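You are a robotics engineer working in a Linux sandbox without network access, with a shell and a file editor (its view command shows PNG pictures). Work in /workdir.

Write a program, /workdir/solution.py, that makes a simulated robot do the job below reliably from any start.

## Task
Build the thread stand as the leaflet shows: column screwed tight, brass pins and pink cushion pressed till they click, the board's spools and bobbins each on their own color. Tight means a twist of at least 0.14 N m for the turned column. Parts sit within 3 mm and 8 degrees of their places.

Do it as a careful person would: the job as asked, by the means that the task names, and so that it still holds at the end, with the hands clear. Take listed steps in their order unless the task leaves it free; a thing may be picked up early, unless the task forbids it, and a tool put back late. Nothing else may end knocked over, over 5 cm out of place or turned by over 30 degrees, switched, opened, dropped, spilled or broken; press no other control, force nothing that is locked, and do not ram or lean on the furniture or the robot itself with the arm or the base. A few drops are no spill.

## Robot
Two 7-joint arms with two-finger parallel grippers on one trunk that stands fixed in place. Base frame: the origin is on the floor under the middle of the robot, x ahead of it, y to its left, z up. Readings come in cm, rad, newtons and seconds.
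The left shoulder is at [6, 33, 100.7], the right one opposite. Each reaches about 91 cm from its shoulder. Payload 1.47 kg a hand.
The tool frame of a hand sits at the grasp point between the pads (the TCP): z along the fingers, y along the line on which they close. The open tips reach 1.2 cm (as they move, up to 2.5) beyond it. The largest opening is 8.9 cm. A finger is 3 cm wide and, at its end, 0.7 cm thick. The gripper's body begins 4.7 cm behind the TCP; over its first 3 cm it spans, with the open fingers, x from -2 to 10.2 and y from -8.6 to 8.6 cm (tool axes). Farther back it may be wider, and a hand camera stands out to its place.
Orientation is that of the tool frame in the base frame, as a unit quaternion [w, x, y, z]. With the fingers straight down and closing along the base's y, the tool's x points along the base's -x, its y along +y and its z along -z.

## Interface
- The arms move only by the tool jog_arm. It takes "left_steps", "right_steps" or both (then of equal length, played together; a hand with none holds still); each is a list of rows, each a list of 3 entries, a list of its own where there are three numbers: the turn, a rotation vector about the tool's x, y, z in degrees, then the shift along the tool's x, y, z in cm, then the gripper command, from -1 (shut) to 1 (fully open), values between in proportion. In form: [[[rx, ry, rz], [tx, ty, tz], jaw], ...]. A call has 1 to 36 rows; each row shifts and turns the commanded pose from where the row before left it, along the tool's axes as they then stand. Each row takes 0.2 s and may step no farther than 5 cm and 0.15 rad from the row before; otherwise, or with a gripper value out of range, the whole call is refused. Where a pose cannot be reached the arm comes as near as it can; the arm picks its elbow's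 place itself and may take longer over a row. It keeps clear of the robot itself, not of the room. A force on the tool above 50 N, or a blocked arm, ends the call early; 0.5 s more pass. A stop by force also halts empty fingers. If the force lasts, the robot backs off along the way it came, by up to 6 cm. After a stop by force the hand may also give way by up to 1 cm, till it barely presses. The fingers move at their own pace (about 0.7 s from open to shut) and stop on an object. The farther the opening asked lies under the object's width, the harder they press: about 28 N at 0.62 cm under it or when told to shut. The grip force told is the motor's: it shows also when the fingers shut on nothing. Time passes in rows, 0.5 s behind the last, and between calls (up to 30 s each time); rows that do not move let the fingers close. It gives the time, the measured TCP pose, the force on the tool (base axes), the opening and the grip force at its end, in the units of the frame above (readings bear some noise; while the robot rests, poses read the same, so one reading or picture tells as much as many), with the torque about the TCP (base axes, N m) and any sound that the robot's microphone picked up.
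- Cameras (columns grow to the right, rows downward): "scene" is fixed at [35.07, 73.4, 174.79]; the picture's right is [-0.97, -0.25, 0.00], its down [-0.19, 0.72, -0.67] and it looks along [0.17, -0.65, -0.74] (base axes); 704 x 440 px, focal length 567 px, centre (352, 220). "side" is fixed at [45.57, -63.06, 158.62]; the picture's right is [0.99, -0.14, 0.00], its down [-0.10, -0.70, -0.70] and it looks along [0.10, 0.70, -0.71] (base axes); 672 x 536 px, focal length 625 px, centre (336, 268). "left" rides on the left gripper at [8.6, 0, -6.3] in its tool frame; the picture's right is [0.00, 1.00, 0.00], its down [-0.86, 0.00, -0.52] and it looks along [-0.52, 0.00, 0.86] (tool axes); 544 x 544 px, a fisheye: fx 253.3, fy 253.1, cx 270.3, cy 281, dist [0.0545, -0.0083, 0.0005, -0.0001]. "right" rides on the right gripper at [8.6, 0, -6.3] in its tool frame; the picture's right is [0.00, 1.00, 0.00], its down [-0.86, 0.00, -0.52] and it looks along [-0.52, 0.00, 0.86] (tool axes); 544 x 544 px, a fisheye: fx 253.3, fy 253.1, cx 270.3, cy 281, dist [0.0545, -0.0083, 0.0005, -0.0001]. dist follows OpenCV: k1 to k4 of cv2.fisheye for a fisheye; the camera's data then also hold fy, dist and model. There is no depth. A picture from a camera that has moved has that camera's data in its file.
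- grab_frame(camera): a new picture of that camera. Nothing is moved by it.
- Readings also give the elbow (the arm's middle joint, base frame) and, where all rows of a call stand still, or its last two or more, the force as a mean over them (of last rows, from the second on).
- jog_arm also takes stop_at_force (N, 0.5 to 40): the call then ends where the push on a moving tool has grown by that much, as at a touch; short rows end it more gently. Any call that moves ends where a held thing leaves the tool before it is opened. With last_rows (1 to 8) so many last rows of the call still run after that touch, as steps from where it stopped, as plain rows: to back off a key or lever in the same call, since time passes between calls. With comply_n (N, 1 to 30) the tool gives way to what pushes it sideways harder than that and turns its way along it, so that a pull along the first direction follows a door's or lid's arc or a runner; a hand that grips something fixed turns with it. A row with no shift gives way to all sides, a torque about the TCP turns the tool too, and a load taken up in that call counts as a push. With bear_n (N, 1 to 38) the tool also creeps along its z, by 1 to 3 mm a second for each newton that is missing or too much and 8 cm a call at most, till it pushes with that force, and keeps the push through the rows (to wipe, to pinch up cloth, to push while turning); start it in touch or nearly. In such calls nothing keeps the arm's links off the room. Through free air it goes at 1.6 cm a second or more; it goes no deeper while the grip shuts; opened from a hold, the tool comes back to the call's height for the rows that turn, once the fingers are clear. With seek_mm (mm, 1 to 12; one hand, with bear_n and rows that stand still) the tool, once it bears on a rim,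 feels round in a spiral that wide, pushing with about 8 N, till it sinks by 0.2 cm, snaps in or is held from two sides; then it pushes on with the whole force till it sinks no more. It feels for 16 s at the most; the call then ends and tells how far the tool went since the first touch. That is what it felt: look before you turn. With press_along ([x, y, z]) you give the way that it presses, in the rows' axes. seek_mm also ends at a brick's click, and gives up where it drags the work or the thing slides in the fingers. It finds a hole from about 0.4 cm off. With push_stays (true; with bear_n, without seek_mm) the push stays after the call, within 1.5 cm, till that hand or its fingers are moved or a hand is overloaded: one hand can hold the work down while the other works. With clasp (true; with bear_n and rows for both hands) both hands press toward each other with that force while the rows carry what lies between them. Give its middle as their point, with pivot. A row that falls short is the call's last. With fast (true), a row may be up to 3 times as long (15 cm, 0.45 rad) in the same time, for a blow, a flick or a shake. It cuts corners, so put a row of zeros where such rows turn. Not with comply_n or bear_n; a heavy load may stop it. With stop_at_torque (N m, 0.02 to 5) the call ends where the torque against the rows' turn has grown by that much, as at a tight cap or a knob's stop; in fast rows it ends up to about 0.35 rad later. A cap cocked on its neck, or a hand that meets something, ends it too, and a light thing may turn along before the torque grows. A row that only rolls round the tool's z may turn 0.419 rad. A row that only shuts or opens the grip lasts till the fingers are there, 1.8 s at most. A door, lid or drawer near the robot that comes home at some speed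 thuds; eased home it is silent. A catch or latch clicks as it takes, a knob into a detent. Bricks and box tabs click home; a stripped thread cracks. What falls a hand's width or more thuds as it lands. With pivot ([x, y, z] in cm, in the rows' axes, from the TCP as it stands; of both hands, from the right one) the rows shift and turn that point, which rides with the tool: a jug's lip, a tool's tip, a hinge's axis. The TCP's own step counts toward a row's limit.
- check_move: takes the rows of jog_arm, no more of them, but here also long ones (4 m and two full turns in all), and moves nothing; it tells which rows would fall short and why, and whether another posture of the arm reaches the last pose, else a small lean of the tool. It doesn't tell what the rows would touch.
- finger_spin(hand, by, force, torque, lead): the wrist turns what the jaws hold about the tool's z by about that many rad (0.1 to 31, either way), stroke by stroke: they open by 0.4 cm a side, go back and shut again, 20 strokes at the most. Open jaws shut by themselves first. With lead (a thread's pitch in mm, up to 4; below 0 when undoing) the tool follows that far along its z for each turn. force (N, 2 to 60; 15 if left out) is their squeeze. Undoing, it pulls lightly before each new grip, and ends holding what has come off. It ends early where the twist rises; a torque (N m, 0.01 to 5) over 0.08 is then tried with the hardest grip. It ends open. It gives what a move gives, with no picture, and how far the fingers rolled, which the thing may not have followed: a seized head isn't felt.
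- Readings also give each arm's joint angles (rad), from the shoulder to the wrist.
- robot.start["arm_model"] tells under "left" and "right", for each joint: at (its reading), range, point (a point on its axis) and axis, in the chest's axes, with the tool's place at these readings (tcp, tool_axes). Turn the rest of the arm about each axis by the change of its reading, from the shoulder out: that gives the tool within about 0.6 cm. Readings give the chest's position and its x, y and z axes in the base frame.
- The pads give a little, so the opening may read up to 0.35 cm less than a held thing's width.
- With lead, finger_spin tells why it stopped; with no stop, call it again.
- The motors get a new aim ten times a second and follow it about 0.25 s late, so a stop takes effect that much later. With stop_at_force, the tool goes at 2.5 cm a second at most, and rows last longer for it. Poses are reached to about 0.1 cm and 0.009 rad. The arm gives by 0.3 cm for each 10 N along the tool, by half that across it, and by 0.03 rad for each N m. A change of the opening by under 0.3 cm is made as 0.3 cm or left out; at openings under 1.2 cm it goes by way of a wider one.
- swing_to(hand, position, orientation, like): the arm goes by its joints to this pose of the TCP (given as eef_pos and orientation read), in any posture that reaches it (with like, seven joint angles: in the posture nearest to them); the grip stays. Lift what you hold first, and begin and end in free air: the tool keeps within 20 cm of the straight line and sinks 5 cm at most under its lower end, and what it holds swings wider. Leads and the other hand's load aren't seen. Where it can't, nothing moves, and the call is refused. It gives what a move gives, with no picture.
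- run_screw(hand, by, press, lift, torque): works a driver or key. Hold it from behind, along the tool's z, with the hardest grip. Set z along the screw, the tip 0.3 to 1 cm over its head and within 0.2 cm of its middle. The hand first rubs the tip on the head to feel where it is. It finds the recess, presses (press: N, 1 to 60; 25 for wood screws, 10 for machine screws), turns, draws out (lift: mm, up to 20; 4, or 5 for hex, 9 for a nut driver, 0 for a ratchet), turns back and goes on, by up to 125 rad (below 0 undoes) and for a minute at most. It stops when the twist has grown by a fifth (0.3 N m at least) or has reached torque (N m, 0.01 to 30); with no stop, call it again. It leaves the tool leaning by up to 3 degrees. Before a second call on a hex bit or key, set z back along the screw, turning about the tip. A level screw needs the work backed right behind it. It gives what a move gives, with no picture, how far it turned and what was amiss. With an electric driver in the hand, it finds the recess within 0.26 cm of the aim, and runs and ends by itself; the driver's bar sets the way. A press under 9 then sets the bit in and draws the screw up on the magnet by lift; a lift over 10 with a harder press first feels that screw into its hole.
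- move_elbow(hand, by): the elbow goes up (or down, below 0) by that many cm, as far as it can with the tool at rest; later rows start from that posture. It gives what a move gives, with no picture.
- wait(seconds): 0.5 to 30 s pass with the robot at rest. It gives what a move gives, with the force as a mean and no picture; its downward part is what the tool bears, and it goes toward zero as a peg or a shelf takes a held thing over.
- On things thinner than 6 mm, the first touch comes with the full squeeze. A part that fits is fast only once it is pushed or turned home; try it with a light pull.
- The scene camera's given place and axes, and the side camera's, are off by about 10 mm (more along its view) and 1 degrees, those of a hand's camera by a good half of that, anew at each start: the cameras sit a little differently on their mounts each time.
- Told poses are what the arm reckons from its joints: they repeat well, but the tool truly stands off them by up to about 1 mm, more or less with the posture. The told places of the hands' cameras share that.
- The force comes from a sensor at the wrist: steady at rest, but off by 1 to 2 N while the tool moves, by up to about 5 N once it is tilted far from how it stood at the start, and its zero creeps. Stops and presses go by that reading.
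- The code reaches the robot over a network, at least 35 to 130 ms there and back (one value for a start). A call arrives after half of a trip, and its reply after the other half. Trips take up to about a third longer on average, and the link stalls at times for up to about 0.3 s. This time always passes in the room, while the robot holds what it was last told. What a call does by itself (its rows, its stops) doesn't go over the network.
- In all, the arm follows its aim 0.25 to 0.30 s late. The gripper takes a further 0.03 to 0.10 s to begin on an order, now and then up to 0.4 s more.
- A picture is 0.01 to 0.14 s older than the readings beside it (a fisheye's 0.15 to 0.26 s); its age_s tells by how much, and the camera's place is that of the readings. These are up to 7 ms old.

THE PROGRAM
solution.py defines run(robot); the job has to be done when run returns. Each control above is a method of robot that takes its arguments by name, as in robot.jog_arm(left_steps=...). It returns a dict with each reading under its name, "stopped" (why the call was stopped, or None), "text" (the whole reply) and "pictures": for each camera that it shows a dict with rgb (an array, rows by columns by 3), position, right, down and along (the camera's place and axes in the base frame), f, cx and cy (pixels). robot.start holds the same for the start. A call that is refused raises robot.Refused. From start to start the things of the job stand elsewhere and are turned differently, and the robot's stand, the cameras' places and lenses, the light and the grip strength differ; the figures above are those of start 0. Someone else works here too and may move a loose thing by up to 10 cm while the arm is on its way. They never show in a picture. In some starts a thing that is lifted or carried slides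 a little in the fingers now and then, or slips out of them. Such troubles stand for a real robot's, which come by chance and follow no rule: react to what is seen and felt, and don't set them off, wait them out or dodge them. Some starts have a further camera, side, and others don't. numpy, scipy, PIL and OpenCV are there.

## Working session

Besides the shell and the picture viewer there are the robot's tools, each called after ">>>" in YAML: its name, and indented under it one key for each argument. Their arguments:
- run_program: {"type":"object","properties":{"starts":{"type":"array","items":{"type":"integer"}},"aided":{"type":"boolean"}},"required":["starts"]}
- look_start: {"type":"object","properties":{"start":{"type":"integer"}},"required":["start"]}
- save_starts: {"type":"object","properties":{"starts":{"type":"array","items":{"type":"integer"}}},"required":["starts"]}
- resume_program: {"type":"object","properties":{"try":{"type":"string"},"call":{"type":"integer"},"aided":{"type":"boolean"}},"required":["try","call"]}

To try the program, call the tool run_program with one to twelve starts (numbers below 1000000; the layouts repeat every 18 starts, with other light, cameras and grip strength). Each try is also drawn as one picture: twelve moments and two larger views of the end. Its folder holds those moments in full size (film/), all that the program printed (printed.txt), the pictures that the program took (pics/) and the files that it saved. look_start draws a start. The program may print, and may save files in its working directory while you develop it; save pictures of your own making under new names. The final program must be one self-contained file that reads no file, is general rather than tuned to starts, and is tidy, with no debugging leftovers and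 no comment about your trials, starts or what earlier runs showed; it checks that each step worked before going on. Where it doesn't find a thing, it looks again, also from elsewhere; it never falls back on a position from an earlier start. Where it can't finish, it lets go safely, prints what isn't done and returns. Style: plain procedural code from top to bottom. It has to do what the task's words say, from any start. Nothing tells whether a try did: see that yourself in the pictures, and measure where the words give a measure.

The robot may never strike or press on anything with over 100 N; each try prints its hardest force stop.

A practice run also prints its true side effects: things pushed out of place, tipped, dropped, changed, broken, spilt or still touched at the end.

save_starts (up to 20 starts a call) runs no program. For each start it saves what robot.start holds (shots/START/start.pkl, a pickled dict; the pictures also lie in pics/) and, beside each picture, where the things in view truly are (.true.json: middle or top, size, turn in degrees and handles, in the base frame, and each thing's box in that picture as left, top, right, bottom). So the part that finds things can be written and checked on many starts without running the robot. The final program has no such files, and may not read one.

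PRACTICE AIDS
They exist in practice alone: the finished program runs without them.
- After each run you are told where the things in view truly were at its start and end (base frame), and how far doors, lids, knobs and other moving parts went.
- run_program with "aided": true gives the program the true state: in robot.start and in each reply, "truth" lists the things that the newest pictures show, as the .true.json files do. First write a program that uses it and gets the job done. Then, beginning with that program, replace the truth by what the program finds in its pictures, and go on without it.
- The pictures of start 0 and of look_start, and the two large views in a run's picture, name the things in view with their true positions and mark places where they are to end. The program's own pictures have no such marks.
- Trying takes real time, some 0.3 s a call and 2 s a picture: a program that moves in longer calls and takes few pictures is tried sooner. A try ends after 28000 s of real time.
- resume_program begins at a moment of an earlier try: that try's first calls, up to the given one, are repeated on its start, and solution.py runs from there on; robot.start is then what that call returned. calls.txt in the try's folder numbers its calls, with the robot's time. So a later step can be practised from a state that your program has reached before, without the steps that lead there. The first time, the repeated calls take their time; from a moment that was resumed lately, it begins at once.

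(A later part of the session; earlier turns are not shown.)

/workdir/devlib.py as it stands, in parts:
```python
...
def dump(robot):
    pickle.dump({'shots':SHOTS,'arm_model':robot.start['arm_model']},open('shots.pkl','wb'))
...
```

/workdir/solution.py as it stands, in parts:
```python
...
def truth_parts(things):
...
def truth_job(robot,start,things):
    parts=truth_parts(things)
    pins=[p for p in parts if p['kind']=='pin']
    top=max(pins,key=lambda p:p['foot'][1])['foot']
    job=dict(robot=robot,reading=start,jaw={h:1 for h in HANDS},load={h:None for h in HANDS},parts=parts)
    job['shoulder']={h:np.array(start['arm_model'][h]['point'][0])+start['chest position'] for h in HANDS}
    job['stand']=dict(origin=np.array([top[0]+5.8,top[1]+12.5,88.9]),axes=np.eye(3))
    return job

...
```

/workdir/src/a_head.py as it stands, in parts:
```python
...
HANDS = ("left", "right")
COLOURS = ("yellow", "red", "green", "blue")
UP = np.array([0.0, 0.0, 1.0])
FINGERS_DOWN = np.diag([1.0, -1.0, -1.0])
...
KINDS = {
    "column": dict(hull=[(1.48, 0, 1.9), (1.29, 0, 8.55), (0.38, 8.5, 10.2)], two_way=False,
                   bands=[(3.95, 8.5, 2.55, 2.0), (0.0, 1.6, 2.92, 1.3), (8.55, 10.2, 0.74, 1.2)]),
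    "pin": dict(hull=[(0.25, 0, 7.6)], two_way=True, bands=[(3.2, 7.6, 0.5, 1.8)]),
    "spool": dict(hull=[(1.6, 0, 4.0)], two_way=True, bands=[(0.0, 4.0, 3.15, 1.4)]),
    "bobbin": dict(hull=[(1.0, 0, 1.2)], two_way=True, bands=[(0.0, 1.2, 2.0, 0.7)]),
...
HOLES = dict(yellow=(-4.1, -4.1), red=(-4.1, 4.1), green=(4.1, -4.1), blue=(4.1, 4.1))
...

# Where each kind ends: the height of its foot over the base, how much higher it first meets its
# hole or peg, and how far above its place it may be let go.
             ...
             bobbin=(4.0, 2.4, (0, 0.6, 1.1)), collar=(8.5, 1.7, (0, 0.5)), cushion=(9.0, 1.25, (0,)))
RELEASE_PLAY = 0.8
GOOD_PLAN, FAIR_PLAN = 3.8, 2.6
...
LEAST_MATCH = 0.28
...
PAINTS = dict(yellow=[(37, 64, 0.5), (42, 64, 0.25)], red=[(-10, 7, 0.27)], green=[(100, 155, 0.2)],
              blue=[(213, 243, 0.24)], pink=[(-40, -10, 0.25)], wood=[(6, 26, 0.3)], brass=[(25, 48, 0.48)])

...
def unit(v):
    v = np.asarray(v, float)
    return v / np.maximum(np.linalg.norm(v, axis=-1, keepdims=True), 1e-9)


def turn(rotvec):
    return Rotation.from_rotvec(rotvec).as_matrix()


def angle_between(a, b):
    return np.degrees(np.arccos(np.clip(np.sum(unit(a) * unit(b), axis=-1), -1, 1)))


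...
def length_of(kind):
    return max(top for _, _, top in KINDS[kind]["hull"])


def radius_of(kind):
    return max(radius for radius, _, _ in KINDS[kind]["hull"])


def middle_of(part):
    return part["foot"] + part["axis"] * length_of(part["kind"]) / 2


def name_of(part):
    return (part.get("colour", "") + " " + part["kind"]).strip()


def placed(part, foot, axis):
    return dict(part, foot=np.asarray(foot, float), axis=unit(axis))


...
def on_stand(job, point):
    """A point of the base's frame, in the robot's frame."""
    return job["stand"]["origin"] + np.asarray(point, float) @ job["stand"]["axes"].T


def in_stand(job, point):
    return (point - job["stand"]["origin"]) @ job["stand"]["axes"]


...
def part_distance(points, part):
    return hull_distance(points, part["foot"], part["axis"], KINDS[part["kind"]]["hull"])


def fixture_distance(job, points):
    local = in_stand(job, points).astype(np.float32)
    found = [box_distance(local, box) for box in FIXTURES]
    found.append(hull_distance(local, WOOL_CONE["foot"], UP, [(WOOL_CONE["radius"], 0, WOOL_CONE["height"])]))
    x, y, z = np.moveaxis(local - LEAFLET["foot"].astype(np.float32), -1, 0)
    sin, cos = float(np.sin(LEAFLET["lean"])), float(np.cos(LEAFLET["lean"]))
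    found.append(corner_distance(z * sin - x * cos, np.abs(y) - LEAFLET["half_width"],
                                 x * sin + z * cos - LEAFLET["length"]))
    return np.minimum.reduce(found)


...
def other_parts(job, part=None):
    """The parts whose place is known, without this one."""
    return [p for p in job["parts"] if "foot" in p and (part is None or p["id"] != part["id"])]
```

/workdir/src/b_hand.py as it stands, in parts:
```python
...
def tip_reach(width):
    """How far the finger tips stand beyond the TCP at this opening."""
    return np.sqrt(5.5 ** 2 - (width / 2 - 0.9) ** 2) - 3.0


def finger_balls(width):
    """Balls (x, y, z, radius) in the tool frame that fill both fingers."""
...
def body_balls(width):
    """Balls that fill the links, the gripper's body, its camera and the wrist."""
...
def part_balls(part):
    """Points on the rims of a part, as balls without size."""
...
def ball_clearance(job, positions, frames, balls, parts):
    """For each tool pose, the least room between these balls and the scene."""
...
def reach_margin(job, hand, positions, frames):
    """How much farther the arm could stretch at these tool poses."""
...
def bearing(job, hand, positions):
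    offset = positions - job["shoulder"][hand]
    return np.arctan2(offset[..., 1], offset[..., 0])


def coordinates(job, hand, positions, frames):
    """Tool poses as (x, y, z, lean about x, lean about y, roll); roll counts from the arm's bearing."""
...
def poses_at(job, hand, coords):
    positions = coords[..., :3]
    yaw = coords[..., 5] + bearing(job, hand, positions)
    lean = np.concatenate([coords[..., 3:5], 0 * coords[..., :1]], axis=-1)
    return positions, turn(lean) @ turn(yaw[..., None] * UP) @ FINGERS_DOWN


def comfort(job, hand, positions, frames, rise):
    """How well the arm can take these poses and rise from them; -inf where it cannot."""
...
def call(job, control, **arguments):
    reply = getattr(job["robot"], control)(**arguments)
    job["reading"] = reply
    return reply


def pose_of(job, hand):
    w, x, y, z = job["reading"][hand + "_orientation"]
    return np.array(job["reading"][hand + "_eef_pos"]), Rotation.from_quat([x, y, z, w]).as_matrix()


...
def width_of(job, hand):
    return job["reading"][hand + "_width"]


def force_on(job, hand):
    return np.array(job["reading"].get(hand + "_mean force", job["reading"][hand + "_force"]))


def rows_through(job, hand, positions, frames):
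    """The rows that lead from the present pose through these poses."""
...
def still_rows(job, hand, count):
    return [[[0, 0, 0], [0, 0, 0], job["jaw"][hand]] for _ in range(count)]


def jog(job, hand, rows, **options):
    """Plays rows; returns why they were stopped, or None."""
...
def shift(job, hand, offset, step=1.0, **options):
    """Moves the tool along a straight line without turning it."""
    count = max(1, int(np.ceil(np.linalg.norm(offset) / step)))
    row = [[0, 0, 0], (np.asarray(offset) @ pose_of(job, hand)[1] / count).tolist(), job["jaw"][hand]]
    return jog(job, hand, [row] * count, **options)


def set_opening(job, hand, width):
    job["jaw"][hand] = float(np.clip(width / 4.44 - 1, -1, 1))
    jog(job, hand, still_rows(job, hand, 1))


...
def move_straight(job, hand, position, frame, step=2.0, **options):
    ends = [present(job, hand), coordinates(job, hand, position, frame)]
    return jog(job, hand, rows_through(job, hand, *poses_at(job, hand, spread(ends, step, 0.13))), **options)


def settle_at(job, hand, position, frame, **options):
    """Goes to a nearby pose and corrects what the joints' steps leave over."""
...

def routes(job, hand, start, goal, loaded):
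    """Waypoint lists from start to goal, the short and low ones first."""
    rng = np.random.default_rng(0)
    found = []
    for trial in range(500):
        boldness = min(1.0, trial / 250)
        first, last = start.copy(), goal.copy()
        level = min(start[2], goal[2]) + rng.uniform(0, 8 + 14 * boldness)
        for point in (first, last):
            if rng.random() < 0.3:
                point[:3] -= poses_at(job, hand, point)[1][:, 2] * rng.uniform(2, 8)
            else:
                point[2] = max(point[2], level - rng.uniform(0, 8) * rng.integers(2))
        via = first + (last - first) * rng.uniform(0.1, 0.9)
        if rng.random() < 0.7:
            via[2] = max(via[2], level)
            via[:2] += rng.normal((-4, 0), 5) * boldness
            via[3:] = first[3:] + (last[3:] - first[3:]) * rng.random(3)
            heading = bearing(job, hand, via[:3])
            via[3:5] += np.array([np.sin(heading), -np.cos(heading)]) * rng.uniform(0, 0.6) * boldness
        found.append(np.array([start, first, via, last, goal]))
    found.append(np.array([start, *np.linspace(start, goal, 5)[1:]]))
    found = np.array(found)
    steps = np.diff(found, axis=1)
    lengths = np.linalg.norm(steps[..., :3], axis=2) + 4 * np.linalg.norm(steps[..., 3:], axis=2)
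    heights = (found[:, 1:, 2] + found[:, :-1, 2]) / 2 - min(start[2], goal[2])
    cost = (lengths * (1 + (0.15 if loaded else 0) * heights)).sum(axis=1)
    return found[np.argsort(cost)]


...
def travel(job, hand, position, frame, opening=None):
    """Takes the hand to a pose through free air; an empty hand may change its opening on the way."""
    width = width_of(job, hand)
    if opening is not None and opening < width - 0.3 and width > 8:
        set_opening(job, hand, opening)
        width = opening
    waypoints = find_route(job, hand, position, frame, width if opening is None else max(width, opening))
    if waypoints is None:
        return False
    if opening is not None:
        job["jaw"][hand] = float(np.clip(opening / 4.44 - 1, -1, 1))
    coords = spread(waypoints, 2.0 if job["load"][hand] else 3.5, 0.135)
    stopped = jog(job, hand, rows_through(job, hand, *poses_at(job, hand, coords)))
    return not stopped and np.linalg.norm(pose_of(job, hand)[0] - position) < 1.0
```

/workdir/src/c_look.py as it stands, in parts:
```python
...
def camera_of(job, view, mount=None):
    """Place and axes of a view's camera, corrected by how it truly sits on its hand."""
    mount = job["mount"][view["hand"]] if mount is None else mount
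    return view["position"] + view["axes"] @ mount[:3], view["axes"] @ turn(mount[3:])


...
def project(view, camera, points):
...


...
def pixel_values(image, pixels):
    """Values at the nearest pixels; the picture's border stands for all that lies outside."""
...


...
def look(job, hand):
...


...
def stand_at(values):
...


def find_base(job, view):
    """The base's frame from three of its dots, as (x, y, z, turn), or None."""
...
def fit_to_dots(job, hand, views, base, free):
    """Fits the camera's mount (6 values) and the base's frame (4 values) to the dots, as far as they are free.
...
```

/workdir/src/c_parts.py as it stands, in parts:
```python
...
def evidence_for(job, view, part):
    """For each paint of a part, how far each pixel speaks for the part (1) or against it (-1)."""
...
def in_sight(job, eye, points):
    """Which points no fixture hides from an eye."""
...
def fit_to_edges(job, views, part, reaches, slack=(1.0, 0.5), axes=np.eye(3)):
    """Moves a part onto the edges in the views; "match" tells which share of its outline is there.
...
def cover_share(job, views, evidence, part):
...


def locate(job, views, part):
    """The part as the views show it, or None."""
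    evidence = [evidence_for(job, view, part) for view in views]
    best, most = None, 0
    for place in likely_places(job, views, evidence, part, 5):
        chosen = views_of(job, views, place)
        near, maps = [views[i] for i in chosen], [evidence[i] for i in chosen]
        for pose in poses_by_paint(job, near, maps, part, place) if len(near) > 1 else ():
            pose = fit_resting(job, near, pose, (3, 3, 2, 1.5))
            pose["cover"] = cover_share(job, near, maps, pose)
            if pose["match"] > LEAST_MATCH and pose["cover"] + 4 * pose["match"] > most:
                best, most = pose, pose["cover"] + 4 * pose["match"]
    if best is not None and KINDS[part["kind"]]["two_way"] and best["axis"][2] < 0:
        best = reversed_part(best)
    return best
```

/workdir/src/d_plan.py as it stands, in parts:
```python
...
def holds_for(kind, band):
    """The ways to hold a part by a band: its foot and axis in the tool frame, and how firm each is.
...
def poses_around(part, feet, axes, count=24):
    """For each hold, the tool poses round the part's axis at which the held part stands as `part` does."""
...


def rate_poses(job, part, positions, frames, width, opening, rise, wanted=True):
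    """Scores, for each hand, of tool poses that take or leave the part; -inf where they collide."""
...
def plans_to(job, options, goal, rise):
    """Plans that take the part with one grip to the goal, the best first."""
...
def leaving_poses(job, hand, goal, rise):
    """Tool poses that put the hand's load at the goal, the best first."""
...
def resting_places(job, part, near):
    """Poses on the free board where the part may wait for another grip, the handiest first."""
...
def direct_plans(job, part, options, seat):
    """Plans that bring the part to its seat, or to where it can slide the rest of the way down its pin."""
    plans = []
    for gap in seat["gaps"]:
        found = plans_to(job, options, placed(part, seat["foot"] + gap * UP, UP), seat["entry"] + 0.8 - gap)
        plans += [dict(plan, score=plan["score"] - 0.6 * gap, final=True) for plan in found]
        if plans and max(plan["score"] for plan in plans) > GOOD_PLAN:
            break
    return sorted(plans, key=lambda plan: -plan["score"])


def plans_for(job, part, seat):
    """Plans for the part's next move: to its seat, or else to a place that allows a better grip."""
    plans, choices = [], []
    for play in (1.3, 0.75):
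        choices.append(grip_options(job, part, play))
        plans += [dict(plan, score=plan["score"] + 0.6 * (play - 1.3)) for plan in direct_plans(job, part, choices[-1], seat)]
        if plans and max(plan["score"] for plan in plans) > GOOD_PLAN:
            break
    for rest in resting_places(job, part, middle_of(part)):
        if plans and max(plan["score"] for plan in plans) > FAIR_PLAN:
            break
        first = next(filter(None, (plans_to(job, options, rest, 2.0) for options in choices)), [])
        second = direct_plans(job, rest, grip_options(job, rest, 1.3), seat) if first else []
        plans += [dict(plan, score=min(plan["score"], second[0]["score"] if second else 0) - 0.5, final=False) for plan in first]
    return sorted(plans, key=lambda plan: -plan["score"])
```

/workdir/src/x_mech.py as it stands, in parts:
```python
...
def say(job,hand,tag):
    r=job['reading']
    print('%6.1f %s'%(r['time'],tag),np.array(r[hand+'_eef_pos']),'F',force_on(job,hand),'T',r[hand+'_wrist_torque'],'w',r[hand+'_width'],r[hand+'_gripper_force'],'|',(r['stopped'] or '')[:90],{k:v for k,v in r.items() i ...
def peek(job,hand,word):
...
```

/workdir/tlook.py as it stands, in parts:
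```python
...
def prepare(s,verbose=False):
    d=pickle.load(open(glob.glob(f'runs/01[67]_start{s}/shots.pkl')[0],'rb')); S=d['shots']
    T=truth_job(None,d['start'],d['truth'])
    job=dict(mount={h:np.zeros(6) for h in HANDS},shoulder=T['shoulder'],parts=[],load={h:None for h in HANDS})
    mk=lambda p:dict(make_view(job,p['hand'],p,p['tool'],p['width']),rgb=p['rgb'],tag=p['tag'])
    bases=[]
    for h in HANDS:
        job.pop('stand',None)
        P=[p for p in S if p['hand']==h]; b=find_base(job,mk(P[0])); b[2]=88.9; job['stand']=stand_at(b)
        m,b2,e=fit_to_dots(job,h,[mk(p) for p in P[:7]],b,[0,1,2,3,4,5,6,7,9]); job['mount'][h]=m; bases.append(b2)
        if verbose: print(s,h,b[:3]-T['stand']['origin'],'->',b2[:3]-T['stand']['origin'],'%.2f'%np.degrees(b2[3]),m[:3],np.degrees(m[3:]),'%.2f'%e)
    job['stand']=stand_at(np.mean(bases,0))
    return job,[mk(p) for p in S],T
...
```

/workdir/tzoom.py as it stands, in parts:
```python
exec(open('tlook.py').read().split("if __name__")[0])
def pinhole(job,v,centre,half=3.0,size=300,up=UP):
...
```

```bash
cd /workdir; python - <<'E'
s=open('src/a_head.py').read()
s=s.replace('wood=[(6, 26, 0.3)], brass','wood=[(6, 26, 0.3), (4, 22, 0.15)],\n              brass')
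a=s.index("# Where each kind ends"); b=s.index("RELEASE_PLAY")
s=s[:a]+'''# Where each kind ends, in the leaflet's order. height: of its foot over the base; entry: how much
# higher it meets its hole or peg; sink: how far below that it is surely in; play: how far off the
# middle it still goes in; gaps: how far above its place it may be let go.
SEATS = {
    "column": dict(height=0.0, entry=1.3, sink=0.55, play=0.1, gaps=(0.3,)),
    "pin": dict(height=-1.2, entry=1.2, sink=0.25, play=0.08, gaps=(0,)),
    "spool": dict(height=0.0, entry=6.4, sink=1.0, play=0.25, gaps=(0, 0.8, 1.6)),
    "bobbin": dict(height=4.0, entry=2.4, sink=0.8, play=0.18, gaps=(0, 0.6, 1.1)),
    "collar": dict(height=8.5, entry=1.7, sink=0.7, play=0.1, gaps=(0, 0.5)),
    "cushion": dict(height=9.0, entry=1.25, sink=0.55, play=0.1, gaps=(0,)),
}
CAMERA = np.array([8.6, 0.0, -6.3])
'''+s[b:]
s=s.replace('''def fixture_distance(job, points):
    local''','''def fixture_distance(job, points):
    if "stand" not in job:
        return points[..., 2] - job["shoulder"]["left"][2]
    local''')
s=s.replace('''def in_stand(job, point):''','''def on_base(job, point):
    """The same for the base itself, which has some play in its jig."""
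    return job["base"][:3] + np.asarray(point, float) @ turn(job["base"][3] * UP).T


def in_stand(job, point):''').replace('''"""A point of the base's frame, in the robot's frame."""''','''"""A point of the workplace's frame, in the robot's frame."""''')
open('src/a_head.py','w').write(s)

s=open('src/b_hand.py').read()
s=s.replace('''    job["reading"] = reply
    return reply
''','''    job["reading"] = reply
    job["heard"] += str(reply.get("heard", ""))
    for hand, load in job["load"].items():
        if load and job["jaw"][hand] == -1 and width_of(job, hand) < 0.4 * load["width"]:
            job["load"][hand] = None
    return reply
''')
s=s.replace('''    return np.array(job["reading"][hand + "_eef_pos"]), Rotation''','''    return job["reading"][hand + "_eef_pos"] - job["offset"][hand], Rotation''')
s=s.replace('''    stopped = jog(job, hand, rows_through(job, hand, *poses_at(job, hand, coords)))
''','''    stopped = jog(job, hand, rows_through(job, hand, *poses_at(job, hand, coords)) + still_rows(job, hand, 2))
''')
s=s.replace('''def routes(job''','''def way_out(job, hand, position, frame, width, load=None):
    """The end of a short straight way from a pose into free air, or None."""
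    balls = np.concatenate([finger_balls(width), body_balls(width)] + ([part_balls(load)] if load else []))
    back, upward = -frame[:, 2], UP if load else unit(UP - frame[:, 1] * frame[2, 1])
    ways = [back, unit(back + upward), upward][::-1 if load else 1] + [unit(back + side * frame[:, 0]) for side in (0.5, -0.5)]
    for room, way in itertools.product((1.3, 0.6), ways):
        positions = position + np.arange(0, 10.1, 0.3)[:, None] * way
        frames = np.tile(frame, (len(positions), 1, 1))
        clear = ball_clearance(job, positions, frames, balls, other_parts(job, load))
        passable = (clear > min(clear[0], 0.2) - 0.08) & (reach_margin(job, hand, positions, frames) > 0.2)
        free = np.flatnonzero(np.logical_and.accumulate(passable) & (clear > room))
        if len(free):
            return positions[max(free[0], 1)]
    return None


def withdraw(job, hand):
    """Takes the hand, and its load with it, straight out into free air."""
    position, frame = pose_of(job, hand)
    end = way_out(job, hand, position, frame, width_of(job, hand), job["load"][hand])
    move_straight(job, hand, position + 3 * UP if end is None else end, frame, step=0.8, stop_at_force=25)


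def routes(job''')
open('src/b_hand.py','w').write(s)

s=open('src/c_look.py').read()
s=s.replace('''return view["position"] + view["axes"] @ mount[:3], view''','''return view["position"] - job["offset"][view["hand"]] + view["axes"] @ mount[:3], view''')
open('src/c_look.py','w').write(s)

s=open('src/c_parts.py').read()
s=s.replace('''            if pose["match"] > LEAST_MATCH and pose["cover"] + 4 * pose["match"] > most:''','''            if pose["match"] > LEAST_MATCH and pose["cover"] + 4 * pose["match"] > most:''').replace("    best, most = None, 0\n    for place in likely","    best, most = None, 1.4\n    for place in likely")
s+='''

def seen_again(job, views, part, slack=(0.25, 0.25, 0.04)):
    """The part, corrected a little by these views, or None if it isn't where it should be."""
    pose = fit_to_edges(job, views, part, (3, 2, 1.5), (slack, 0.03))
    pose["cover"] = cover_share(job, views, [evidence_for(job, view, part) for view in views], pose)
    return pose if pose["match"] > 0.2 and pose["cover"] + 4 * pose["match"] > 1.1 else None


def well_in_view(job, view, part):
    """Whether a view shows the place of a part from near and with nothing before it."""
    camera, points = camera_of(job, view), part_balls(part)[:, :3]
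    line = middle_of(part) + (camera[0] - middle_of(part)) * np.linspace(0.02, 0.6, 30)[:, None]
    free = min((part_distance(line, other).min() for other in other_parts(job, part)), default=9)
    shown = pixel_values(view["clear"], project(view, camera, points)) & in_sight(job, camera[0], points)
    return np.linalg.norm(camera[0] - middle_of(part)) < 30 and free > 0.6 * radius_of(part["kind"]) and shown.mean() > 0.75
'''
open('src/c_parts.py','w').write(s)
s=open('src/d_plan.py').read()
s=s.replace('''    for gap in seat["gaps"]:
        found = plans_to(job, options, placed(part, seat["foot"] + gap * UP, UP), seat["entry"] + 0.8 - gap)
        plans += [dict(plan, score=plan["score"] - 0.6 * gap, final=True) for plan in found]''','''    for gap in seat["gaps"]:
        found = plans_to(job, options, placed(part, seat["foot"] + gap * UP, UP), max(seat["entry"] + 1, 4) - gap)
        plans += [dict(plan, score=plan["score"] - 0.6 * gap, seat=seat) for plan in found]''')
s=s.replace("- 0.5, final=False)","- 0.5, seat=None)")
open('src/d_plan.py','w').write(s)
s=open('tlook.py').read()
s=s.replace("job=dict(mount=","job=dict(offset={h:np.zeros(3) for h in HANDS},mount=")
open('tlook.py','w').write(s)
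E
cat > src/e_survey.py <<'E'


# ---------------------------------------------------------------- looking round

def side_of(hand):
    return 1 if hand == "left" else -1


def park(job, hand):
    position, frame = poses_at(job, hand, np.array([36, 48 * side_of(hand), 112, 0, 0, 0.0]))
    return np.linalg.norm(pose_of(job, hand)[0] - position) < 1 or travel(job, hand, position, frame)


def give_way_to(job, hand):
    return park(job, HANDS[1 - HANDS.index(hand)])


def aimed_pose(job, hand, target, roll, lean, sideways, distance):
    """A tool pose whose camera looks at the target from this distance; the angles are in degrees."""
    heading = bearing(job, hand, target)
    tilt = np.radians(np.array([lean, sideways]) @ [[np.sin(heading), -np.cos(heading), 0], [np.cos(heading), np.sin(heading), 0]])
    frame = turn(tilt) @ turn((heading + np.radians(roll)) * UP) @ FINGERS_DOWN
    return target - frame @ (CAMERA + distance * unit((-0.3, 0, 0.95))), frame


def base_poses(job, hand):
    angles = ((100, 22, 0, 18), (0, 45, 0, 22), (-100, 22, 0, 18), (-40, 25, 25 * side_of(hand), 21))
    return [aimed_pose(job, hand, job["base"][:3], *row) for row in angles]


def board_poses(job, hand):
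    poses = []
    for x, y, z, lean in ((2, 9, 20, 19), (2, 21, 20, 19), (2, 33, 20, 19), (-11, 33, 19, 40), (-11, 17, 19, 40)):
        frame = turn([0, -np.radians(lean), 0]) @ FINGERS_DOWN
        poses.append((on_stand(job, (x, y * side_of(hand), z)) - frame @ CAMERA, frame))
    return poses


def views_from(job, hand, poses):
    """Pictures from these poses; each is drawn back as far as the things below it demand."""
    views, balls = [], np.concatenate([finger_balls(8.88), body_balls(8.88)])
    if not give_way_to(job, hand):
        return views
    for position, frame in poses:
        positions = position + np.arange(12)[:, None] * unit(UP - (0.5, 0, 0))
        room = ball_clearance(job, positions, np.tile(frame, (12, 1, 1)), balls, other_parts(job))
        if travel(job, hand, positions[np.argmax(room > 2)], frame, 8.88):
            views.append(look(job, hand))
    return views


def overview(job, hand):
    """Looks down on the table from several places till the base shows; returns the view and the base."""
    for x, y in ((48, 8), (48, -2), (48, 20), (42, 8)):
        for view in views_from(job, hand, [(np.array([x, y * side_of(hand), 110.0]), turn([0, -0.6, 0]) @ FINGERS_DOWN)]):
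            base = find_base(job, view)
            if base is not None:
                return view, base
    return None, None


def push_on(job, hands, point, force, depth):
    """Pushes with shut finger tips straight down on a point, to at most this depth under it.

    Returns the height at which the tips were stopped, or None.
    """
    leans = np.radians([(a, b, 0) for a in (-12, 0, 12) for b in (0, -12, -24)])
    frames = (turn(leans)[:, None] @ turn(np.arange(12)[:, None] * np.pi / 6 * UP) @ FINGERS_DOWN).reshape(-1, 3, 3)
    positions = point - frames[:, :, 2] * tip_reach(0)
    balls = np.concatenate([finger_balls(0), body_balls(0)])
    room = np.minimum(ball_clearance(job, positions + 1.5 * UP, frames, balls, other_parts(job)), 1.0)
    scores = np.array([comfort(job, hand, positions, frames, 2.5) + room + 10 * frames[:, 2, 2] ** 2 for hand in hands])
    for best in np.argsort(-scores, axis=None)[:4]:
        side, i = np.unravel_index(best, scores.shape)
        hand = hands[side]
        if np.isfinite(scores[side, i]) and room[i] > 0.3 and give_way_to(job, hand):
            set_opening(job, hand, 0)
            if travel(job, hand, positions[i] + 1.5 * UP, frames[i]):
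                stopped = shift(job, hand, -(1.5 + depth) * UP, step=0.1, stop_at_force=force)
                position, frame = pose_of(job, hand)
                move_straight(job, hand, positions[i] + 2.5 * UP, frames[i])
                return (position + finger_balls(0)[:12, :3] @ frame.T)[:, 2].min() if stopped else None
    return None


def get_bearings(job, hand):
    """Finds the base and how the hand's camera sits; returns the views taken, or None.

    The first hand feels the base's height and sets the frame of the workplace; the second is
    brought into line with it.
    """
    first = "base" not in job
    view, base = overview(job, hand)
    if view is None:
        return None
    if first:
        job["base"], job["stand"] = base, stand_at(base)
    views = [view] + views_from(job, hand, base_poses(job, hand))
    base, free = job["base"].copy(), [0, 1, 2, 3, 4, 5, 6, 7, 9]
    if first:
        job["mount"][hand], base, misfit = fit_to_dots(job, hand, views, base, free + [8])
        if misfit > 1:
            return None
        job["base"], job["stand"] = base.copy(), stand_at(base)
        height = push_on(job, [hand], on_base(job, (-4.0, 0, 0)), 2.5, 0.8)
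        base[2] = base[2] if height is None else height
    job["mount"][hand], base, misfit = fit_to_dots(job, hand, views, base, free)
    if first:
        job["base"], job["stand"] = base, stand_at(base)
    else:
        job["offset"][hand] = base[:3] - job["base"][:3]
    return views[1:] if misfit < 1 else None


def forget(job, part):
    entry = job["parts"][part["id"]]
    if "foot" in entry:
        entry["was"] = entry.pop("foot")


def remember(job, part):
    job["parts"][part["id"]].update(foot=part["foot"], axis=part["axis"])


def missing(job):
    return [part for part in job["parts"] if "foot" not in part]


def forget_moved(job, views, skip=None):
    """Forgets the loose parts that these views show to be gone; tells whether there were any."""
    gone = []
    for part in other_parts(job, skip):
        near = [view for view in views if not part["done"] and well_in_view(job, view, part)]
        if near and seen_again(job, near, part) is None:
            gone.append(part)
    for part in gone:
        forget(job, part)
    return bool(gone)


def find_missing(job, views):
    for part in missing(job):
        found = locate(job, views, part) if views else None
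        if found is not None:
            remember(job, found)


def search(job, thorough):
    """Looks for the parts whose place isn't known, first on the side where they were last."""
    left = np.mean([in_stand(job, part["was"])[1] for part in missing(job) if "was" in part] or [0]) > 0
    near, far = HANDS if left else HANDS[::-1]
    rounds = [[(near, board_poses)], [(near, base_poses), (far, base_poses), (far, board_poses)]]
    views = []
    for stations in [rounds[0] + rounds[1]] if thorough else rounds:
        for hand, poses in stations:
            views += views_from(job, hand, poses(job, hand))
        forget_moved(job, views)
        find_missing(job, views)
        if not missing(job):
            break


def refit_base(job, hand):
    """Looks again at how the base lies in its jig."""
    views = views_from(job, hand, base_poses(job, hand)[:3])
    _, base, misfit = fit_to_dots(job, hand, views, job["base"], [6, 7, 9])
    if misfit < 1:
        job["base"] = base
    return views
E
cat > src/f_steps.py <<'E'


# ---------------------------------------------------------------- taking and leaving

def held_part(job, hand):
    """The hand's load, placed in the room."""
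    position, frame = pose_of(job, hand)
    load = job["load"][hand]
    return placed(load, position + frame @ load["foot"], frame @ load["axis"])


def take_as_load(job, hand, part, width):
    """Notes where a part sits in the hand; the pads have centred it between them."""
    position, frame = pose_of(job, hand)
    flat = np.array([1.0, 0.0, 1.0])
    job["load"][hand] = dict(placed(part, (part["foot"] - position) @ frame * flat, part["axis"] @ frame * flat), width=width)


def reach_around(job, hand, part, position, frame, opening):
    """Brings the open fingers round a part, looking at it on the way; returns the part as seen, or None."""
    start = way_out(job, hand, position, frame, opening)
    if start is None or not give_way_to(job, hand) or not travel(job, hand, start, frame, opening):
        return None
    view = look(job, hand)
    seen = seen_again(job, [view], part)
    if seen is None:
        forget(job, part)
    if seen is None or forget_moved(job, [view], part):
        return None
    error = middle_of(seen) - middle_of(part)
    if np.linalg.norm(error) > 0.1:
        move_straight(job, hand, start + error, frame)
    if settle_at(job, hand, position + error, frame, step=0.4, stop_at_force=5):
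        if np.linalg.norm(pose_of(job, hand)[0] - position - error) > 0.3:
            move_straight(job, hand, start + error, frame, step=0.8)
            forget(job, part)
            return None
        shift(job, hand, 0.12 * UP)
    return seen


def pick(job, plan):
    """Takes a part as planned and lifts it clear."""
    hand, width = plan["hand"], plan["load"]["width"]
    seen = reach_around(job, hand, plan["part"], plan["position"], plan["frame"], plan["opening"])
    if seen is None:
        return False
    set_opening(job, hand, 0)
    if abs(width_of(job, hand) - width) < 0.33:
        take_as_load(job, hand, seen, width)
        forget(job, seen)
    else:
        set_opening(job, hand, plan["opening"])
    withdraw(job, hand)
    forget(job, seen)
    return job["load"][hand] is not None


def let_go(job, hand):
    """Opens the fingers where they are and takes them away."""
    part = held_part(job, hand)
    job["load"][hand] = None
    set_opening(job, hand, width_of(job, hand) + RELEASE_PLAY + 0.1)
    remember(job, part)
    withdraw(job, hand)
    return part


def check_hold(job, hand):
    """Looks at how the load sits in the fingers now."""


def hover(job, hand, goal, height):
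    """Carries the load to this height over its goal; returns the tool pose that has it at the goal, or None."""
    for position, frame in leaving_poses(job, hand, goal, height)[:5]:
        if travel(job, hand, position + height * UP, frame):
            return position, frame
        if job["load"][hand] is None:
            break
    return None


def set_down(job, hand, goals):
    """Puts the load on the board at the first of these poses that can be reached."""
    for goal in goals:
        pose = hover(job, hand, goal, 2.0)
        if job["load"][hand] is None:
            return False
        if pose is not None:
            shift(job, hand, -2.5 * UP, step=0.2, stop_at_force=2.5)
            if job["load"][hand] is None:
                return False
            part = let_go(job, hand)
            seen = seen_again(job, [look(job, hand)], placed(part, goal["foot"], goal["axis"]), (0.4, 0.4, 0.04))
            forget(job, part) if seen is None else remember(job, seen)
            return True
    return False


def put_aside(job, hand):
    """Frees the hand of its load, on a free spot of the board if it can, else right under it."""
    if job["load"][hand] is not None:
        part = held_part(job, hand)
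        set_down(job, hand, resting_places(job, part, middle_of(part)))
    if job["load"][hand] is not None:
        shift(job, hand, -20 * UP, step=0.3, stop_at_force=2.5)
    if job["load"][hand] is not None:
        forget(job, let_go(job, hand))


# ---------------------------------------------------------------- fitting

def steady_force(job, hand):
    jog(job, hand, still_rows(job, hand, 3))
    return force_on(job, hand)


def ease(job, hand, unloaded):
    """Gives way to what pushes the tool sideways; returns the step taken."""
    push = (steady_force(job, hand) - unloaded) * (1, 1, 0)
    step = unit(push) * min(0.014 * np.linalg.norm(push), 0.2) * (np.linalg.norm(push) > 2.5)
    if step.any():
        shift(job, hand, step)
    return step


def tap(job, hand, start, frame, depth):
    """Lowers the load from a point till it touches; returns where the tool ends."""
    position = pose_of(job, hand)[0]
    points = np.array([np.r_[position[:2], max(position[2], start[2])], start, start])
    stopped = jog(job, hand, rows_through(job, hand, points, [frame] * 3))
    if not stopped:
        shift(job, hand, -depth * UP, step=0.15, stop_at_force=2.5)
    return pose_of(job, hand)[0]


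def feel_in(job, hand, home, frame, seat):
    """Taps round the seat, each time where the hole most likely is, till the load sinks in.

    home is where the tool should be with the load on its seat.
    """
    steps = np.arange(-0.75, 0.76, 0.025)
    grid = np.stack(np.meshgrid(steps, steps, indexing="ij"), axis=-1)
    belief = sum(share / doubt ** 2 * np.exp(-0.5 * np.sum(grid ** 2, axis=-1) / doubt ** 2)
                 for share, doubt in ((0.8, 0.1), (0.2, 0.25)))
    level, above = seat["entry"], 0.8
    if job["load"][hand]["kind"] == "pin":
        level = tap(job, hand, home + (0.9, 0, level + above), frame, above + 0.6)[2] - home[2]
        above = 0.3
    for _ in range(45):
        if job["load"][hand] is None:
            return False
        chance = ndimage.gaussian_filter(belief, 0.7 * seat["play"] / 0.025)
        aim = grid[np.unravel_index(chance.argmax(), chance.shape)]
        end = tap(job, hand, home + (*aim, level + above), frame, above + seat["sink"] + 0.25) - home
        if end[2] < level - seat["sink"]:
            return job["load"][hand] is not None
        level, above = max(level, end[2]) if above < 0.5 else max(end[2], level - 0.15), 0.3
        belief *= 1 - 0.9 / (1 + np.exp((np.linalg.norm(grid - end[:2], axis=-1) - seat["play"]) / 0.02))
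    return False


def slide_down(job, hand, height, unloaded):
    """Lowers a load that is on its peg till the tool is at this height or the load rests; returns what is left."""
    for _ in range(3):
        ease(job, hand, unloaded)
        before = pose_of(job, hand)[0][2]
        if before - height < 0.1 or job["load"][hand] is None:
            break
        if not shift(job, hand, (height - before) * UP, step=0.25, stop_at_force=4):
            break
        if pose_of(job, hand)[0][2] - height < 0.45:
            break
    return pose_of(job, hand)[0][2] - height


def press_till_click(job, hand, way, unloaded):
    """Presses the load down by about this way, harder each time, till it clicks."""
    job["heard"] = ""
    bottom = pose_of(job, hand)[0][2] - way
    for force in (16, 25, 35):
        ease(job, hand, unloaded)
        if job["load"][hand] is None:
            break
        stopped = shift(job, hand, (bottom - 0.035 * force - pose_of(job, hand)[0][2]) * UP, step=0.07, stop_at_force=force)
        if "snap" in job["heard"] or not stopped:
            break
    return "snap" in job["heard"]


def seat_part(job, hand, seat):
    """Brings the load onto its seat, presses it home if it is a push fit, and lets it go."""
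    kind = job["load"][hand]["kind"]
    for gap in seat["gaps"]:
        pose = hover(job, hand, placed(job["load"][hand], seat["foot"] + gap * UP, UP), seat["entry"] + 0.9 - gap)
        if pose is not None or job["load"][hand] is None:
            break
    if pose is None:
        return None
    home, frame = pose[0] - gap * UP, pose[1]
    check_hold(job, hand)
    unloaded = force_on(job, hand)
    if not feel_in(job, hand, home, frame, seat):
        move_straight(job, hand, home + (seat["entry"] + 2) * UP, frame, step=0.8)
        return None
    if kind in ("pin", "cushion"):
        clicked = press_till_click(job, hand, pose_of(job, hand)[0][2] - home[2], unloaded)
        if job["load"][hand] is not None and steady_force(job, hand)[2] - unloaded[2] > 4:
            shift(job, hand, 0.025 * (force_on(job, hand)[2] - unloaded[2]) * UP)
    else:
        slide_down(job, hand, home[2] + (gap if gap and kind != "column" else gap - 0.3), unloaded)
        clicked = False
    if job["load"][hand] is None:
        return None
    ease(job, hand, unloaded)
    return dict(placed(let_go(job, hand), seat["foot"], UP), clicked=clicked)


def stroke_plans(job, column):
    """Ways to turn the standing column stroke by stroke: hand, first tool pose and the stroke's angle."""
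    band = KINDS["column"]["bands"][0]
    feet, axes, firmness = holds_for("column", band)
    steep = axes[:, 2] < -0.95
    positions, frames = poses_around(column, feet[steep], axes[steep])
    scores = rate_poses(job, column, positions, frames, band[2], band[2] + 1.3, 4.5)
    scores = scores + (firmness[steep] - np.abs(feet[steep, 0] + 6 * axes[steep, 0]))[:, None]
    plans = []
    for count in (12, 8, 5, 3):
        worst = np.min([np.roll(scores, i, axis=2) for i in range(count + 1)], axis=0) + 0.15 * count
        for flat in np.argsort(-worst, axis=None)[:3]:
            side, hold, first = np.unravel_index(flat, worst.shape)
            if np.isfinite(worst[side, hold, first]):
                plans.append((worst[side, hold, first], HANDS[side], positions[hold, first], frames[hold, first], count * np.pi / 12))
    return [plan[1:] for plan in sorted(plans, key=lambda plan: -plan[0])]


def turn_about(job, hand, centre, pose, start, end, step, **options):
    """Turns the tool clockwise round an upright axis, from one angle past a pose to another."""
    angles = np.linspace(start, end, 1 + int(np.ceil(abs(end - start) / step)))[1:]
    spins = turn(-angles[:, None] * UP)
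    positions = centre + spins @ (pose[0] - centre) - 0.1 * angles[:, None] / (2 * np.pi) * UP
    return jog(job, hand, rows_through(job, hand, positions, spins @ pose[1]), **options)


def twist_on(job, hand, centre):
    """The torque on the tool round an upright axis, in N m."""
    arm = (pose_of(job, hand)[0] - centre) / 100
    return job["reading"][hand + "_wrist_torque"][2] + np.cross(arm, job["reading"][hand + "_force"])[2]


def screw_tight(job, column):
    """Turns the column down its thread till the twist rises; returns the hand that did it, or None."""
    width = KINDS["column"]["bands"][0][2]
    for hand, position, frame, stroke in stroke_plans(job, column)[:4]:
        seen = reach_around(job, hand, column, position, frame, width + 1.3)
        if seen is not None or "foot" not in job["parts"][column["id"]]:
            break
    else:
        return None
    if seen is None:
        return None
    centre, pose = middle_of(seen), pose_of(job, hand)
    unloaded = steady_force(job, hand)
    turned, tight = 0, False
    while turned < 10 * np.pi and not tight:
        set_opening(job, hand, width - 0.3)
        if abs(width_of(job, hand) - width) > 0.33:
            break
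        step = ease(job, hand, unloaded)
        centre, pose = centre + step, (pose[0] + step, pose[1])
        stopped = turn_about(job, hand, centre, pose, 0, stroke, 0.12, stop_at_torque=0.2)
        angle = -Rotation.from_matrix(pose_of(job, hand)[1] @ pose[1].T @ turn(stroke / 2 * UP)).as_rotvec()[2] + stroke / 2
        turned += angle
        tight = bool(stopped) and turned > 4 * np.pi
        set_opening(job, hand, width + 1.3)
        if not tight:
            turn_about(job, hand, centre, pose, angle, 0, 0.14)
    set_opening(job, hand, width + 1.3)
    withdraw(job, hand)
    return hand if tight else None


# ---------------------------------------------------------------- the steps

def seat_of(job, part):
    """Where a part is to end; the pins fill the holes from the back."""
    colour = part.get("colour")
    if part["kind"] == "pin":
        colour = COLOURS[::-1][sum(p["kind"] == "pin" and p["done"] for p in job["parts"])]
    seat = SEATS[part["kind"]]
    return dict(seat, foot=on_base(job, (*HOLES.get(colour, (0, 0)), seat["height"])))


def next_plans(job, kind):
    """Plans for the part of this kind that should go next: of those that can go straight, the hardest."""
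    choices = [plans_for(job, part, seat_of(job, part)) for part in other_parts(job) if part["kind"] == kind and not part["done"]]
    choices = [plans for plans in choices if plans]
    straight = [plans for plans in choices if plans[0]["seat"] and plans[0]["score"] > GOOD_PLAN and kind != "pin"]
    if straight:
        return min(straight, key=lambda plans: plans[0]["score"])
    return max(choices, key=lambda plans: plans[0]["score"], default=[])


def finish_part(job, hand, part):
    """Screws or presses home a part that has been let go on its seat, and looks whether it is there."""
    if part["kind"] == "column":
        loose = placed(part, part["foot"] + 0.3 * UP, UP)
        remember(job, loose)
        hand = screw_tight(job, loose)
        if hand is None:
            return False
        remember(job, part)
        refit_base(job, hand)
        return True
    if part["kind"] in ("pin", "cushion") and not part["clicked"]:
        job["heard"] = ""
        push_on(job, HANDS, part["foot"] + (length_of(part["kind"]) + 0.5) * UP, 38, 2.0)
        return "snap" in job["heard"]
    return True


def do_step(job, kind):
    """Fits all parts of a kind."""
    setbacks = 0
    while setbacks < 8 and any(part["kind"] == kind and not part["done"] for part in job["parts"]):
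        if missing(job):
            search(job, thorough=setbacks > 2)
        plans = next_plans(job, kind)
        for plan in plans[:1] + plans[1::4][:5]:
            if pick(job, plan) or missing(job):
                break
        else:
            setbacks += 2
            for part in other_parts(job):
                if part["kind"] == kind and not part["done"]:
                    forget(job, part)
            continue
        hand = plan["hand"]
        if job["load"][hand] is None:
            setbacks += 1
        elif plan["seat"] is None:
            setbacks += 0.5 if set_down(job, hand, [plan["goal"]]) else 1
        else:
            part = seat_part(job, hand, plan["seat"])
            if part is not None and finish_part(job, hand, part):
                job["parts"][part["id"]].update(foot=part["foot"], axis=UP, done=True)
                setbacks = 0
            else:
                forget(job, plan["part"])
                setbacks += 1
        put_aside(job, hand)
    return setbacks < 8


def new_job(robot):
    start = robot.start
    kinds = [("cushion", ()), ("spool", COLOURS), ("bobbin", COLOURS), ("column", ()), ("collar", ())] + 4 * [("pin", ())]
    parts = [dict(kind=kind, done=False, **extra) for kind, colours in kinds
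             for extra in [dict(colour=colour) for colour in colours] or [{}]]
    return dict(robot=robot, reading=start, heard="", parts=[dict(part, id=i) for i, part in enumerate(parts)],
                shoulder={hand: np.add(start["arm_model"][hand]["point"][0], start["chest position"]) for hand in HANDS},
                jaw=dict.fromkeys(HANDS, 1.0), load=dict.fromkeys(HANDS),
                mount={hand: np.zeros(6) for hand in HANDS}, offset={hand: np.zeros(3) for hand in HANDS})


def build(job):
    views = []
    for hand in HANDS:
        near = get_bearings(job, hand) or get_bearings(job, hand)
        if near is None:
            return
        views += near + views_from(job, hand, board_poses(job, hand))
    find_missing(job, views)
    for kind in SEATS:
        if not do_step(job, kind):
            return


def run(robot):
    job = new_job(robot)
    build(job)
    for hand in HANDS:
        put_aside(job, hand)
        park(job, hand)
    left = [name_of(part) for part in job["parts"] if not part["done"]]
    print("Not done: " + ", ".join(left) + "." if left else "The thread stand is built.")
E
cat > src/x_debug.py <<'E'


# ======================================================== DEV ONLY
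import time as _time, pickle as _pickle, traceback as _tb
np.set_printoptions(precision=2, suppress=True, linewidth=200)
_LOG=open('log.txt','w'); _D=[0]; _J={}; _N=[0]; _SHOTS=[]; _T0=_time.time()
def log(*a):
    j=_J.get('job'); print('%4d %6.1f'%(_N[0],j['reading']['time'] if j else 0),' '*_D[0],*a,file=_LOG,flush=True)
def _short(v):
    j=_J.get('job')
    if isinstance(v,dict) and 'robot' in v: return ''
    if isinstance(v,dict) and 'score' in v: return 'plan(%s %s %.1f w%.2f+%.1f slant %d lean %d roll %d %s)'%(v['hand'],name_of(v['part']),v['score'],v['load']['width'],v['opening']-v['load']['width'],np.degrees(np.arctan2(v['load']['axis'][0],-v['load']['axis'][2])),angle_between(v['frame'][:,2],-UP),np.degrees(coordinates(j,v['hand'],v['position'],v['frame'])[5]),'final' if v['seat'] else 'RELAY')
    if isinstance(v,dict) and 'kind' in v: return name_of(v)+(' %s %s'%(in_stand(j,middle_of(v)),v['axis']) if 'foot' in v else '')+(' m%.2f c%.2f'%(v['match'],v.get('cover',9)) if 'match' in v else '')
    if isinstance(v,dict): return '{}'
    if isinstance(v,(list,tuple)): return '[%d]'%len(v)+(_short(v[0]) if len(v) and isinstance(v[0],dict) and 'score' in v[0] else '')
    if isinstance(v,np.ndarray): return str(v) if v.size<7 else ''
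    if isinstance(v,float): return '%.2f'%v
    return str(v)
def _trace(name,enter=True,only_fail=False):
    f=globals()[name]
    def g(*a,**k):
        if enter: log('>',name,*[_short(x) for x in a])
        _D[0]+=1; _J.setdefault('stack',[]).append(name)
        try: r=f(*a,**k)
        finally: _D[0]-=1; _J['stack'].pop()
        if not only_fail or r is None or r is False: log('<',name,*([] if enter else [_short(x) for x in a]),'=',_short(r))
        return r
    globals()[name]=g
class _Robot:
    def __init__(s,r): s.r=r; s.start=r.start; s.Refused=r.Refused
    def __getattr__(s,n):
        def f(**k):
            _N[0]+=1; r=getattr(s.r,n)(**k)
            if n=='grab_frame':
                j=_J['job']; h=k['camera']; _J['truth']=r.get('truth')
                p=dict(r['pictures'][h]); p['jpg']=cv2.imencode('.jpg',p.pop('rgb'),[cv2.IMWRITE_JPEG_QUALITY,97,cv2.IMWRITE_JPEG_SAMPLING_FACTOR,cv2.IMWRITE_JPEG_SAMPLING_FACTOR_444])[1]
                p.update(hand=h,n=_N[0],stack=list(_J['stack']),tool=pose_of(j,h),width=width_of(j,h),truth=r.get('truth'),job=_pickle.dumps({a:b for a,b in j.items() if a not in('robot','reading')})); _SHOTS.append(p)
            elif n!='check_move':
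                h=k.get('hand') or ('left' if 'left_steps' in k else 'right'); st=_J['stack'][-1] if _J['stack'] else ''
                if r.get('heard') or (r['stopped'] and st not in('tap',)) or st in('press_till_click','slide_down','screw_tight','push_on'):
                    log('  .',st,np.array(r[h+'_eef_pos']),'F',np.array(r[h+'_force']),'T',np.array(r[h+'_wrist_torque']),'w',r[h+'_width'],r[h+'_gripper_force'],r.get('heard',''),(r['stopped'] or '').split(': ')[-1][:60])
                if 'short' in r['text']: log('  SHORT',[l for l in r['text'].split('\n') if 'short' in l])
            return r
        return f
def _true_error(part):
    ts=[t for t in truth_parts(_J.get('truth') or []) if name_of(t)==name_of(part)]
    if not ts: return ''
    t=min(ts,key=lambda t:np.linalg.norm(middle_of(t)-middle_of(part)))
    return 'true-est %s tilt %.0f'%(middle_of(t)-middle_of(part),angle_between(t['axis'],UP))
_new_job=new_job
def new_job(robot):
    _J['stack']=[]; _J['job']=_new_job(_Robot(robot)); return _J['job']
_tap=tap
def tap(job,hand,start,frame,depth):
    _J['stack'].append('tap'); r=_tap(job,hand,start,frame,depth); _J['stack'].pop()
    log('tap aim',start-_J['home'],'end',r-_J['home'],'F',np.array(job['reading'][hand+'_force'])-_J['f0'],'' if job['reading']['stopped'] else 'free'); return r
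_feel=feel_in
def feel_in(job,hand,home,frame,seat):
    _J['home']=home; _J['f0']=force_on(job,hand); log('lean %d'%angle_between(frame[:,2],-UP),'x',frame[:,0]); return _feel(job,hand,home,frame,seat)
_check=check_hold
def check_hold(job,hand):
    a=held_part(job,hand); n=len(_SHOTS); r=_check(job,hand)
    if len(_SHOTS)==n: look(job,hand)
    b=held_part(job,hand); log('hold',job['load'][hand]['foot'],job['load'][hand]['axis'],'moved',middle_of(b)-middle_of(a),'%.1f'%angle_between(a['axis'],b['axis']),_true_error(b)); return r
_letgo=let_go
def let_go(job,hand):
    r=_letgo(job,hand)
    if _J.get('truth'): look(job,hand); log('released',_true_error(r))
    return r
_gb=get_bearings
def get_bearings(job,hand):
    r=_gb(job,hand); log('bearings',hand,job.get('base'),job['mount'][hand],job['offset'][hand]); return r
for _n in 'do_step search pick seat_part set_down screw_tight press_till_click feel_in slide_down push_on finish_part check_hold let_go'.split(): _trace(_n)
for _n in 'locate next_plans ease refit_base'.split(): _trace(_n,False)
for _n in 'travel way_out hover reach_around'.split(): _trace(_n,False,True)
_sa=seen_again
def seen_again(job,views,part,*a):
    r=_sa(job,views,part,*a)
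    if r is None or _J['stack'][-1]!='forget_moved': log('seen_again',_short(part),'->',None if r is None else '%s m%.2f c%.2f %s'%(middle_of(r)-middle_of(part),r['match'],r['cover'],_true_error(r)))
    return r
_fm=forget_moved
def forget_moved(*a):
    _J['stack'].append('forget_moved'); r=_fm(*a); _J['stack'].pop(); return r
_run=run
def run(robot):
    try: _run(robot)
    except Exception: log(_tb.format_exc()); print('CRASH',_tb.format_exc()[-400:])
    log('end; real %.0f s'%(_time.time()-_T0)); _pickle.dump(_SHOTS,open('shots.pkl','wb'))
E
cat > dev.sh <<'E'
python build.py a_head b_hand c_look c_parts d_plan e_survey f_steps x_truth x_debug "$@" && python -m pyflakes solution.py 2>/dev/null | head; python -c "import ast;ast.parse(open('solution.py').read())"
E
bash dev.sh
```

```text
(no output)
```

>>> run_program:
  starts: [17]
  aided: true

```text
start 17: the program ran to its end; ended at 1090 s after 692 calls; force stops 0; side effects: none; picture: runs/018_start17/film.png
truly, at the start (base frame, cm): green wooden spool middle [49.4, 21.7, 88.9], turned 48.0 degrees; green plastic bobbin middle [60.3, 16.5, 87.5], turned -157.0 degrees; red wooden spool middle [73.7, 24.5, 88.0], turned 45.0 degrees; red plastic bobbin middle [47.5, -14.2, 86.9], turned 86.0 degrees; blue wooden spool middle [64.9, 29.0, 88.9], turned -25.0 degrees; blue plastic bobbin middle [73.5, 30.6, 86.6], turned 18.0 degrees; yellow wooden spool middle [45.9, 2.7, 87.5], turned -90.0 degrees; yellow plastic bobbin middle [60.5, 23.7, 87.5], turned 80.0 degrees; cushion collar middle [48.0, -21.5, 87.4], turned -1.0 degrees; turned column middle [64.4, 11.2, 88.3], turned -22.0 degrees; brass pin middle [53.2, -13.5, 90.7], turned -90.0 degrees; brass pin middle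 [53.2, -18.3, 90.7], turned -90.0 degrees; brass pin middle [53.2, -23.1, 90.7], turned -90.0 degrees; brass pin middle [53.2, -27.9, 90.7], turned -90.0 degrees; pink cushion top middle [60.5, -23.8, 88.9], turned 43.0 degrees; thread stand base middle [59.0, -1.0, 88.5], turned -90.0 degrees
truly, at the end (base frame, cm): green wooden spool middle [63.0, -5.0, 90.9], turned 83.0 degrees; green plastic bobbin middle [63.1, -5.0, 93.5], turned -172.0 degrees; red wooden spool middle [54.9, 3.0, 90.9], turned 23.0 degrees; red plastic bobbin middle [54.9, 3.2, 93.5], turned 148.0 degrees; blue wooden spool middle [63.1, 3.1, 90.9], turned -17.0 degrees; blue plastic bobbin middle [63.1, 3.2, 93.5], turned -3.0 degrees; yellow wooden spool middle [54.9, -5.0, 90.9], turned 104.0 degrees; yellow plastic bobbin middle [54.9, -5.0, 93.5], turned 74.0 degrees; cushion collar middle [59.0, -0.9, 98.2], turned 34.0 degrees; turned column middle [59.0, -1.0, 94.0], turned 23.0 degrees; brass pin middle [54.9, -5.0, 91.5], turned -83.0 degrees; brass pin middle [63.1, 3.1, 91.5], turned -68.0 degrees; brass pin middle [63.1, -5.0, 91.5], turned -106.0 degrees; brass pin middle [54.9, 3.1, 91.5], turned -91.0 degrees; pink cushion top middle [58.9, -1.0, 100.1], turned 133.0 degrees
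Not done: cushion.
```

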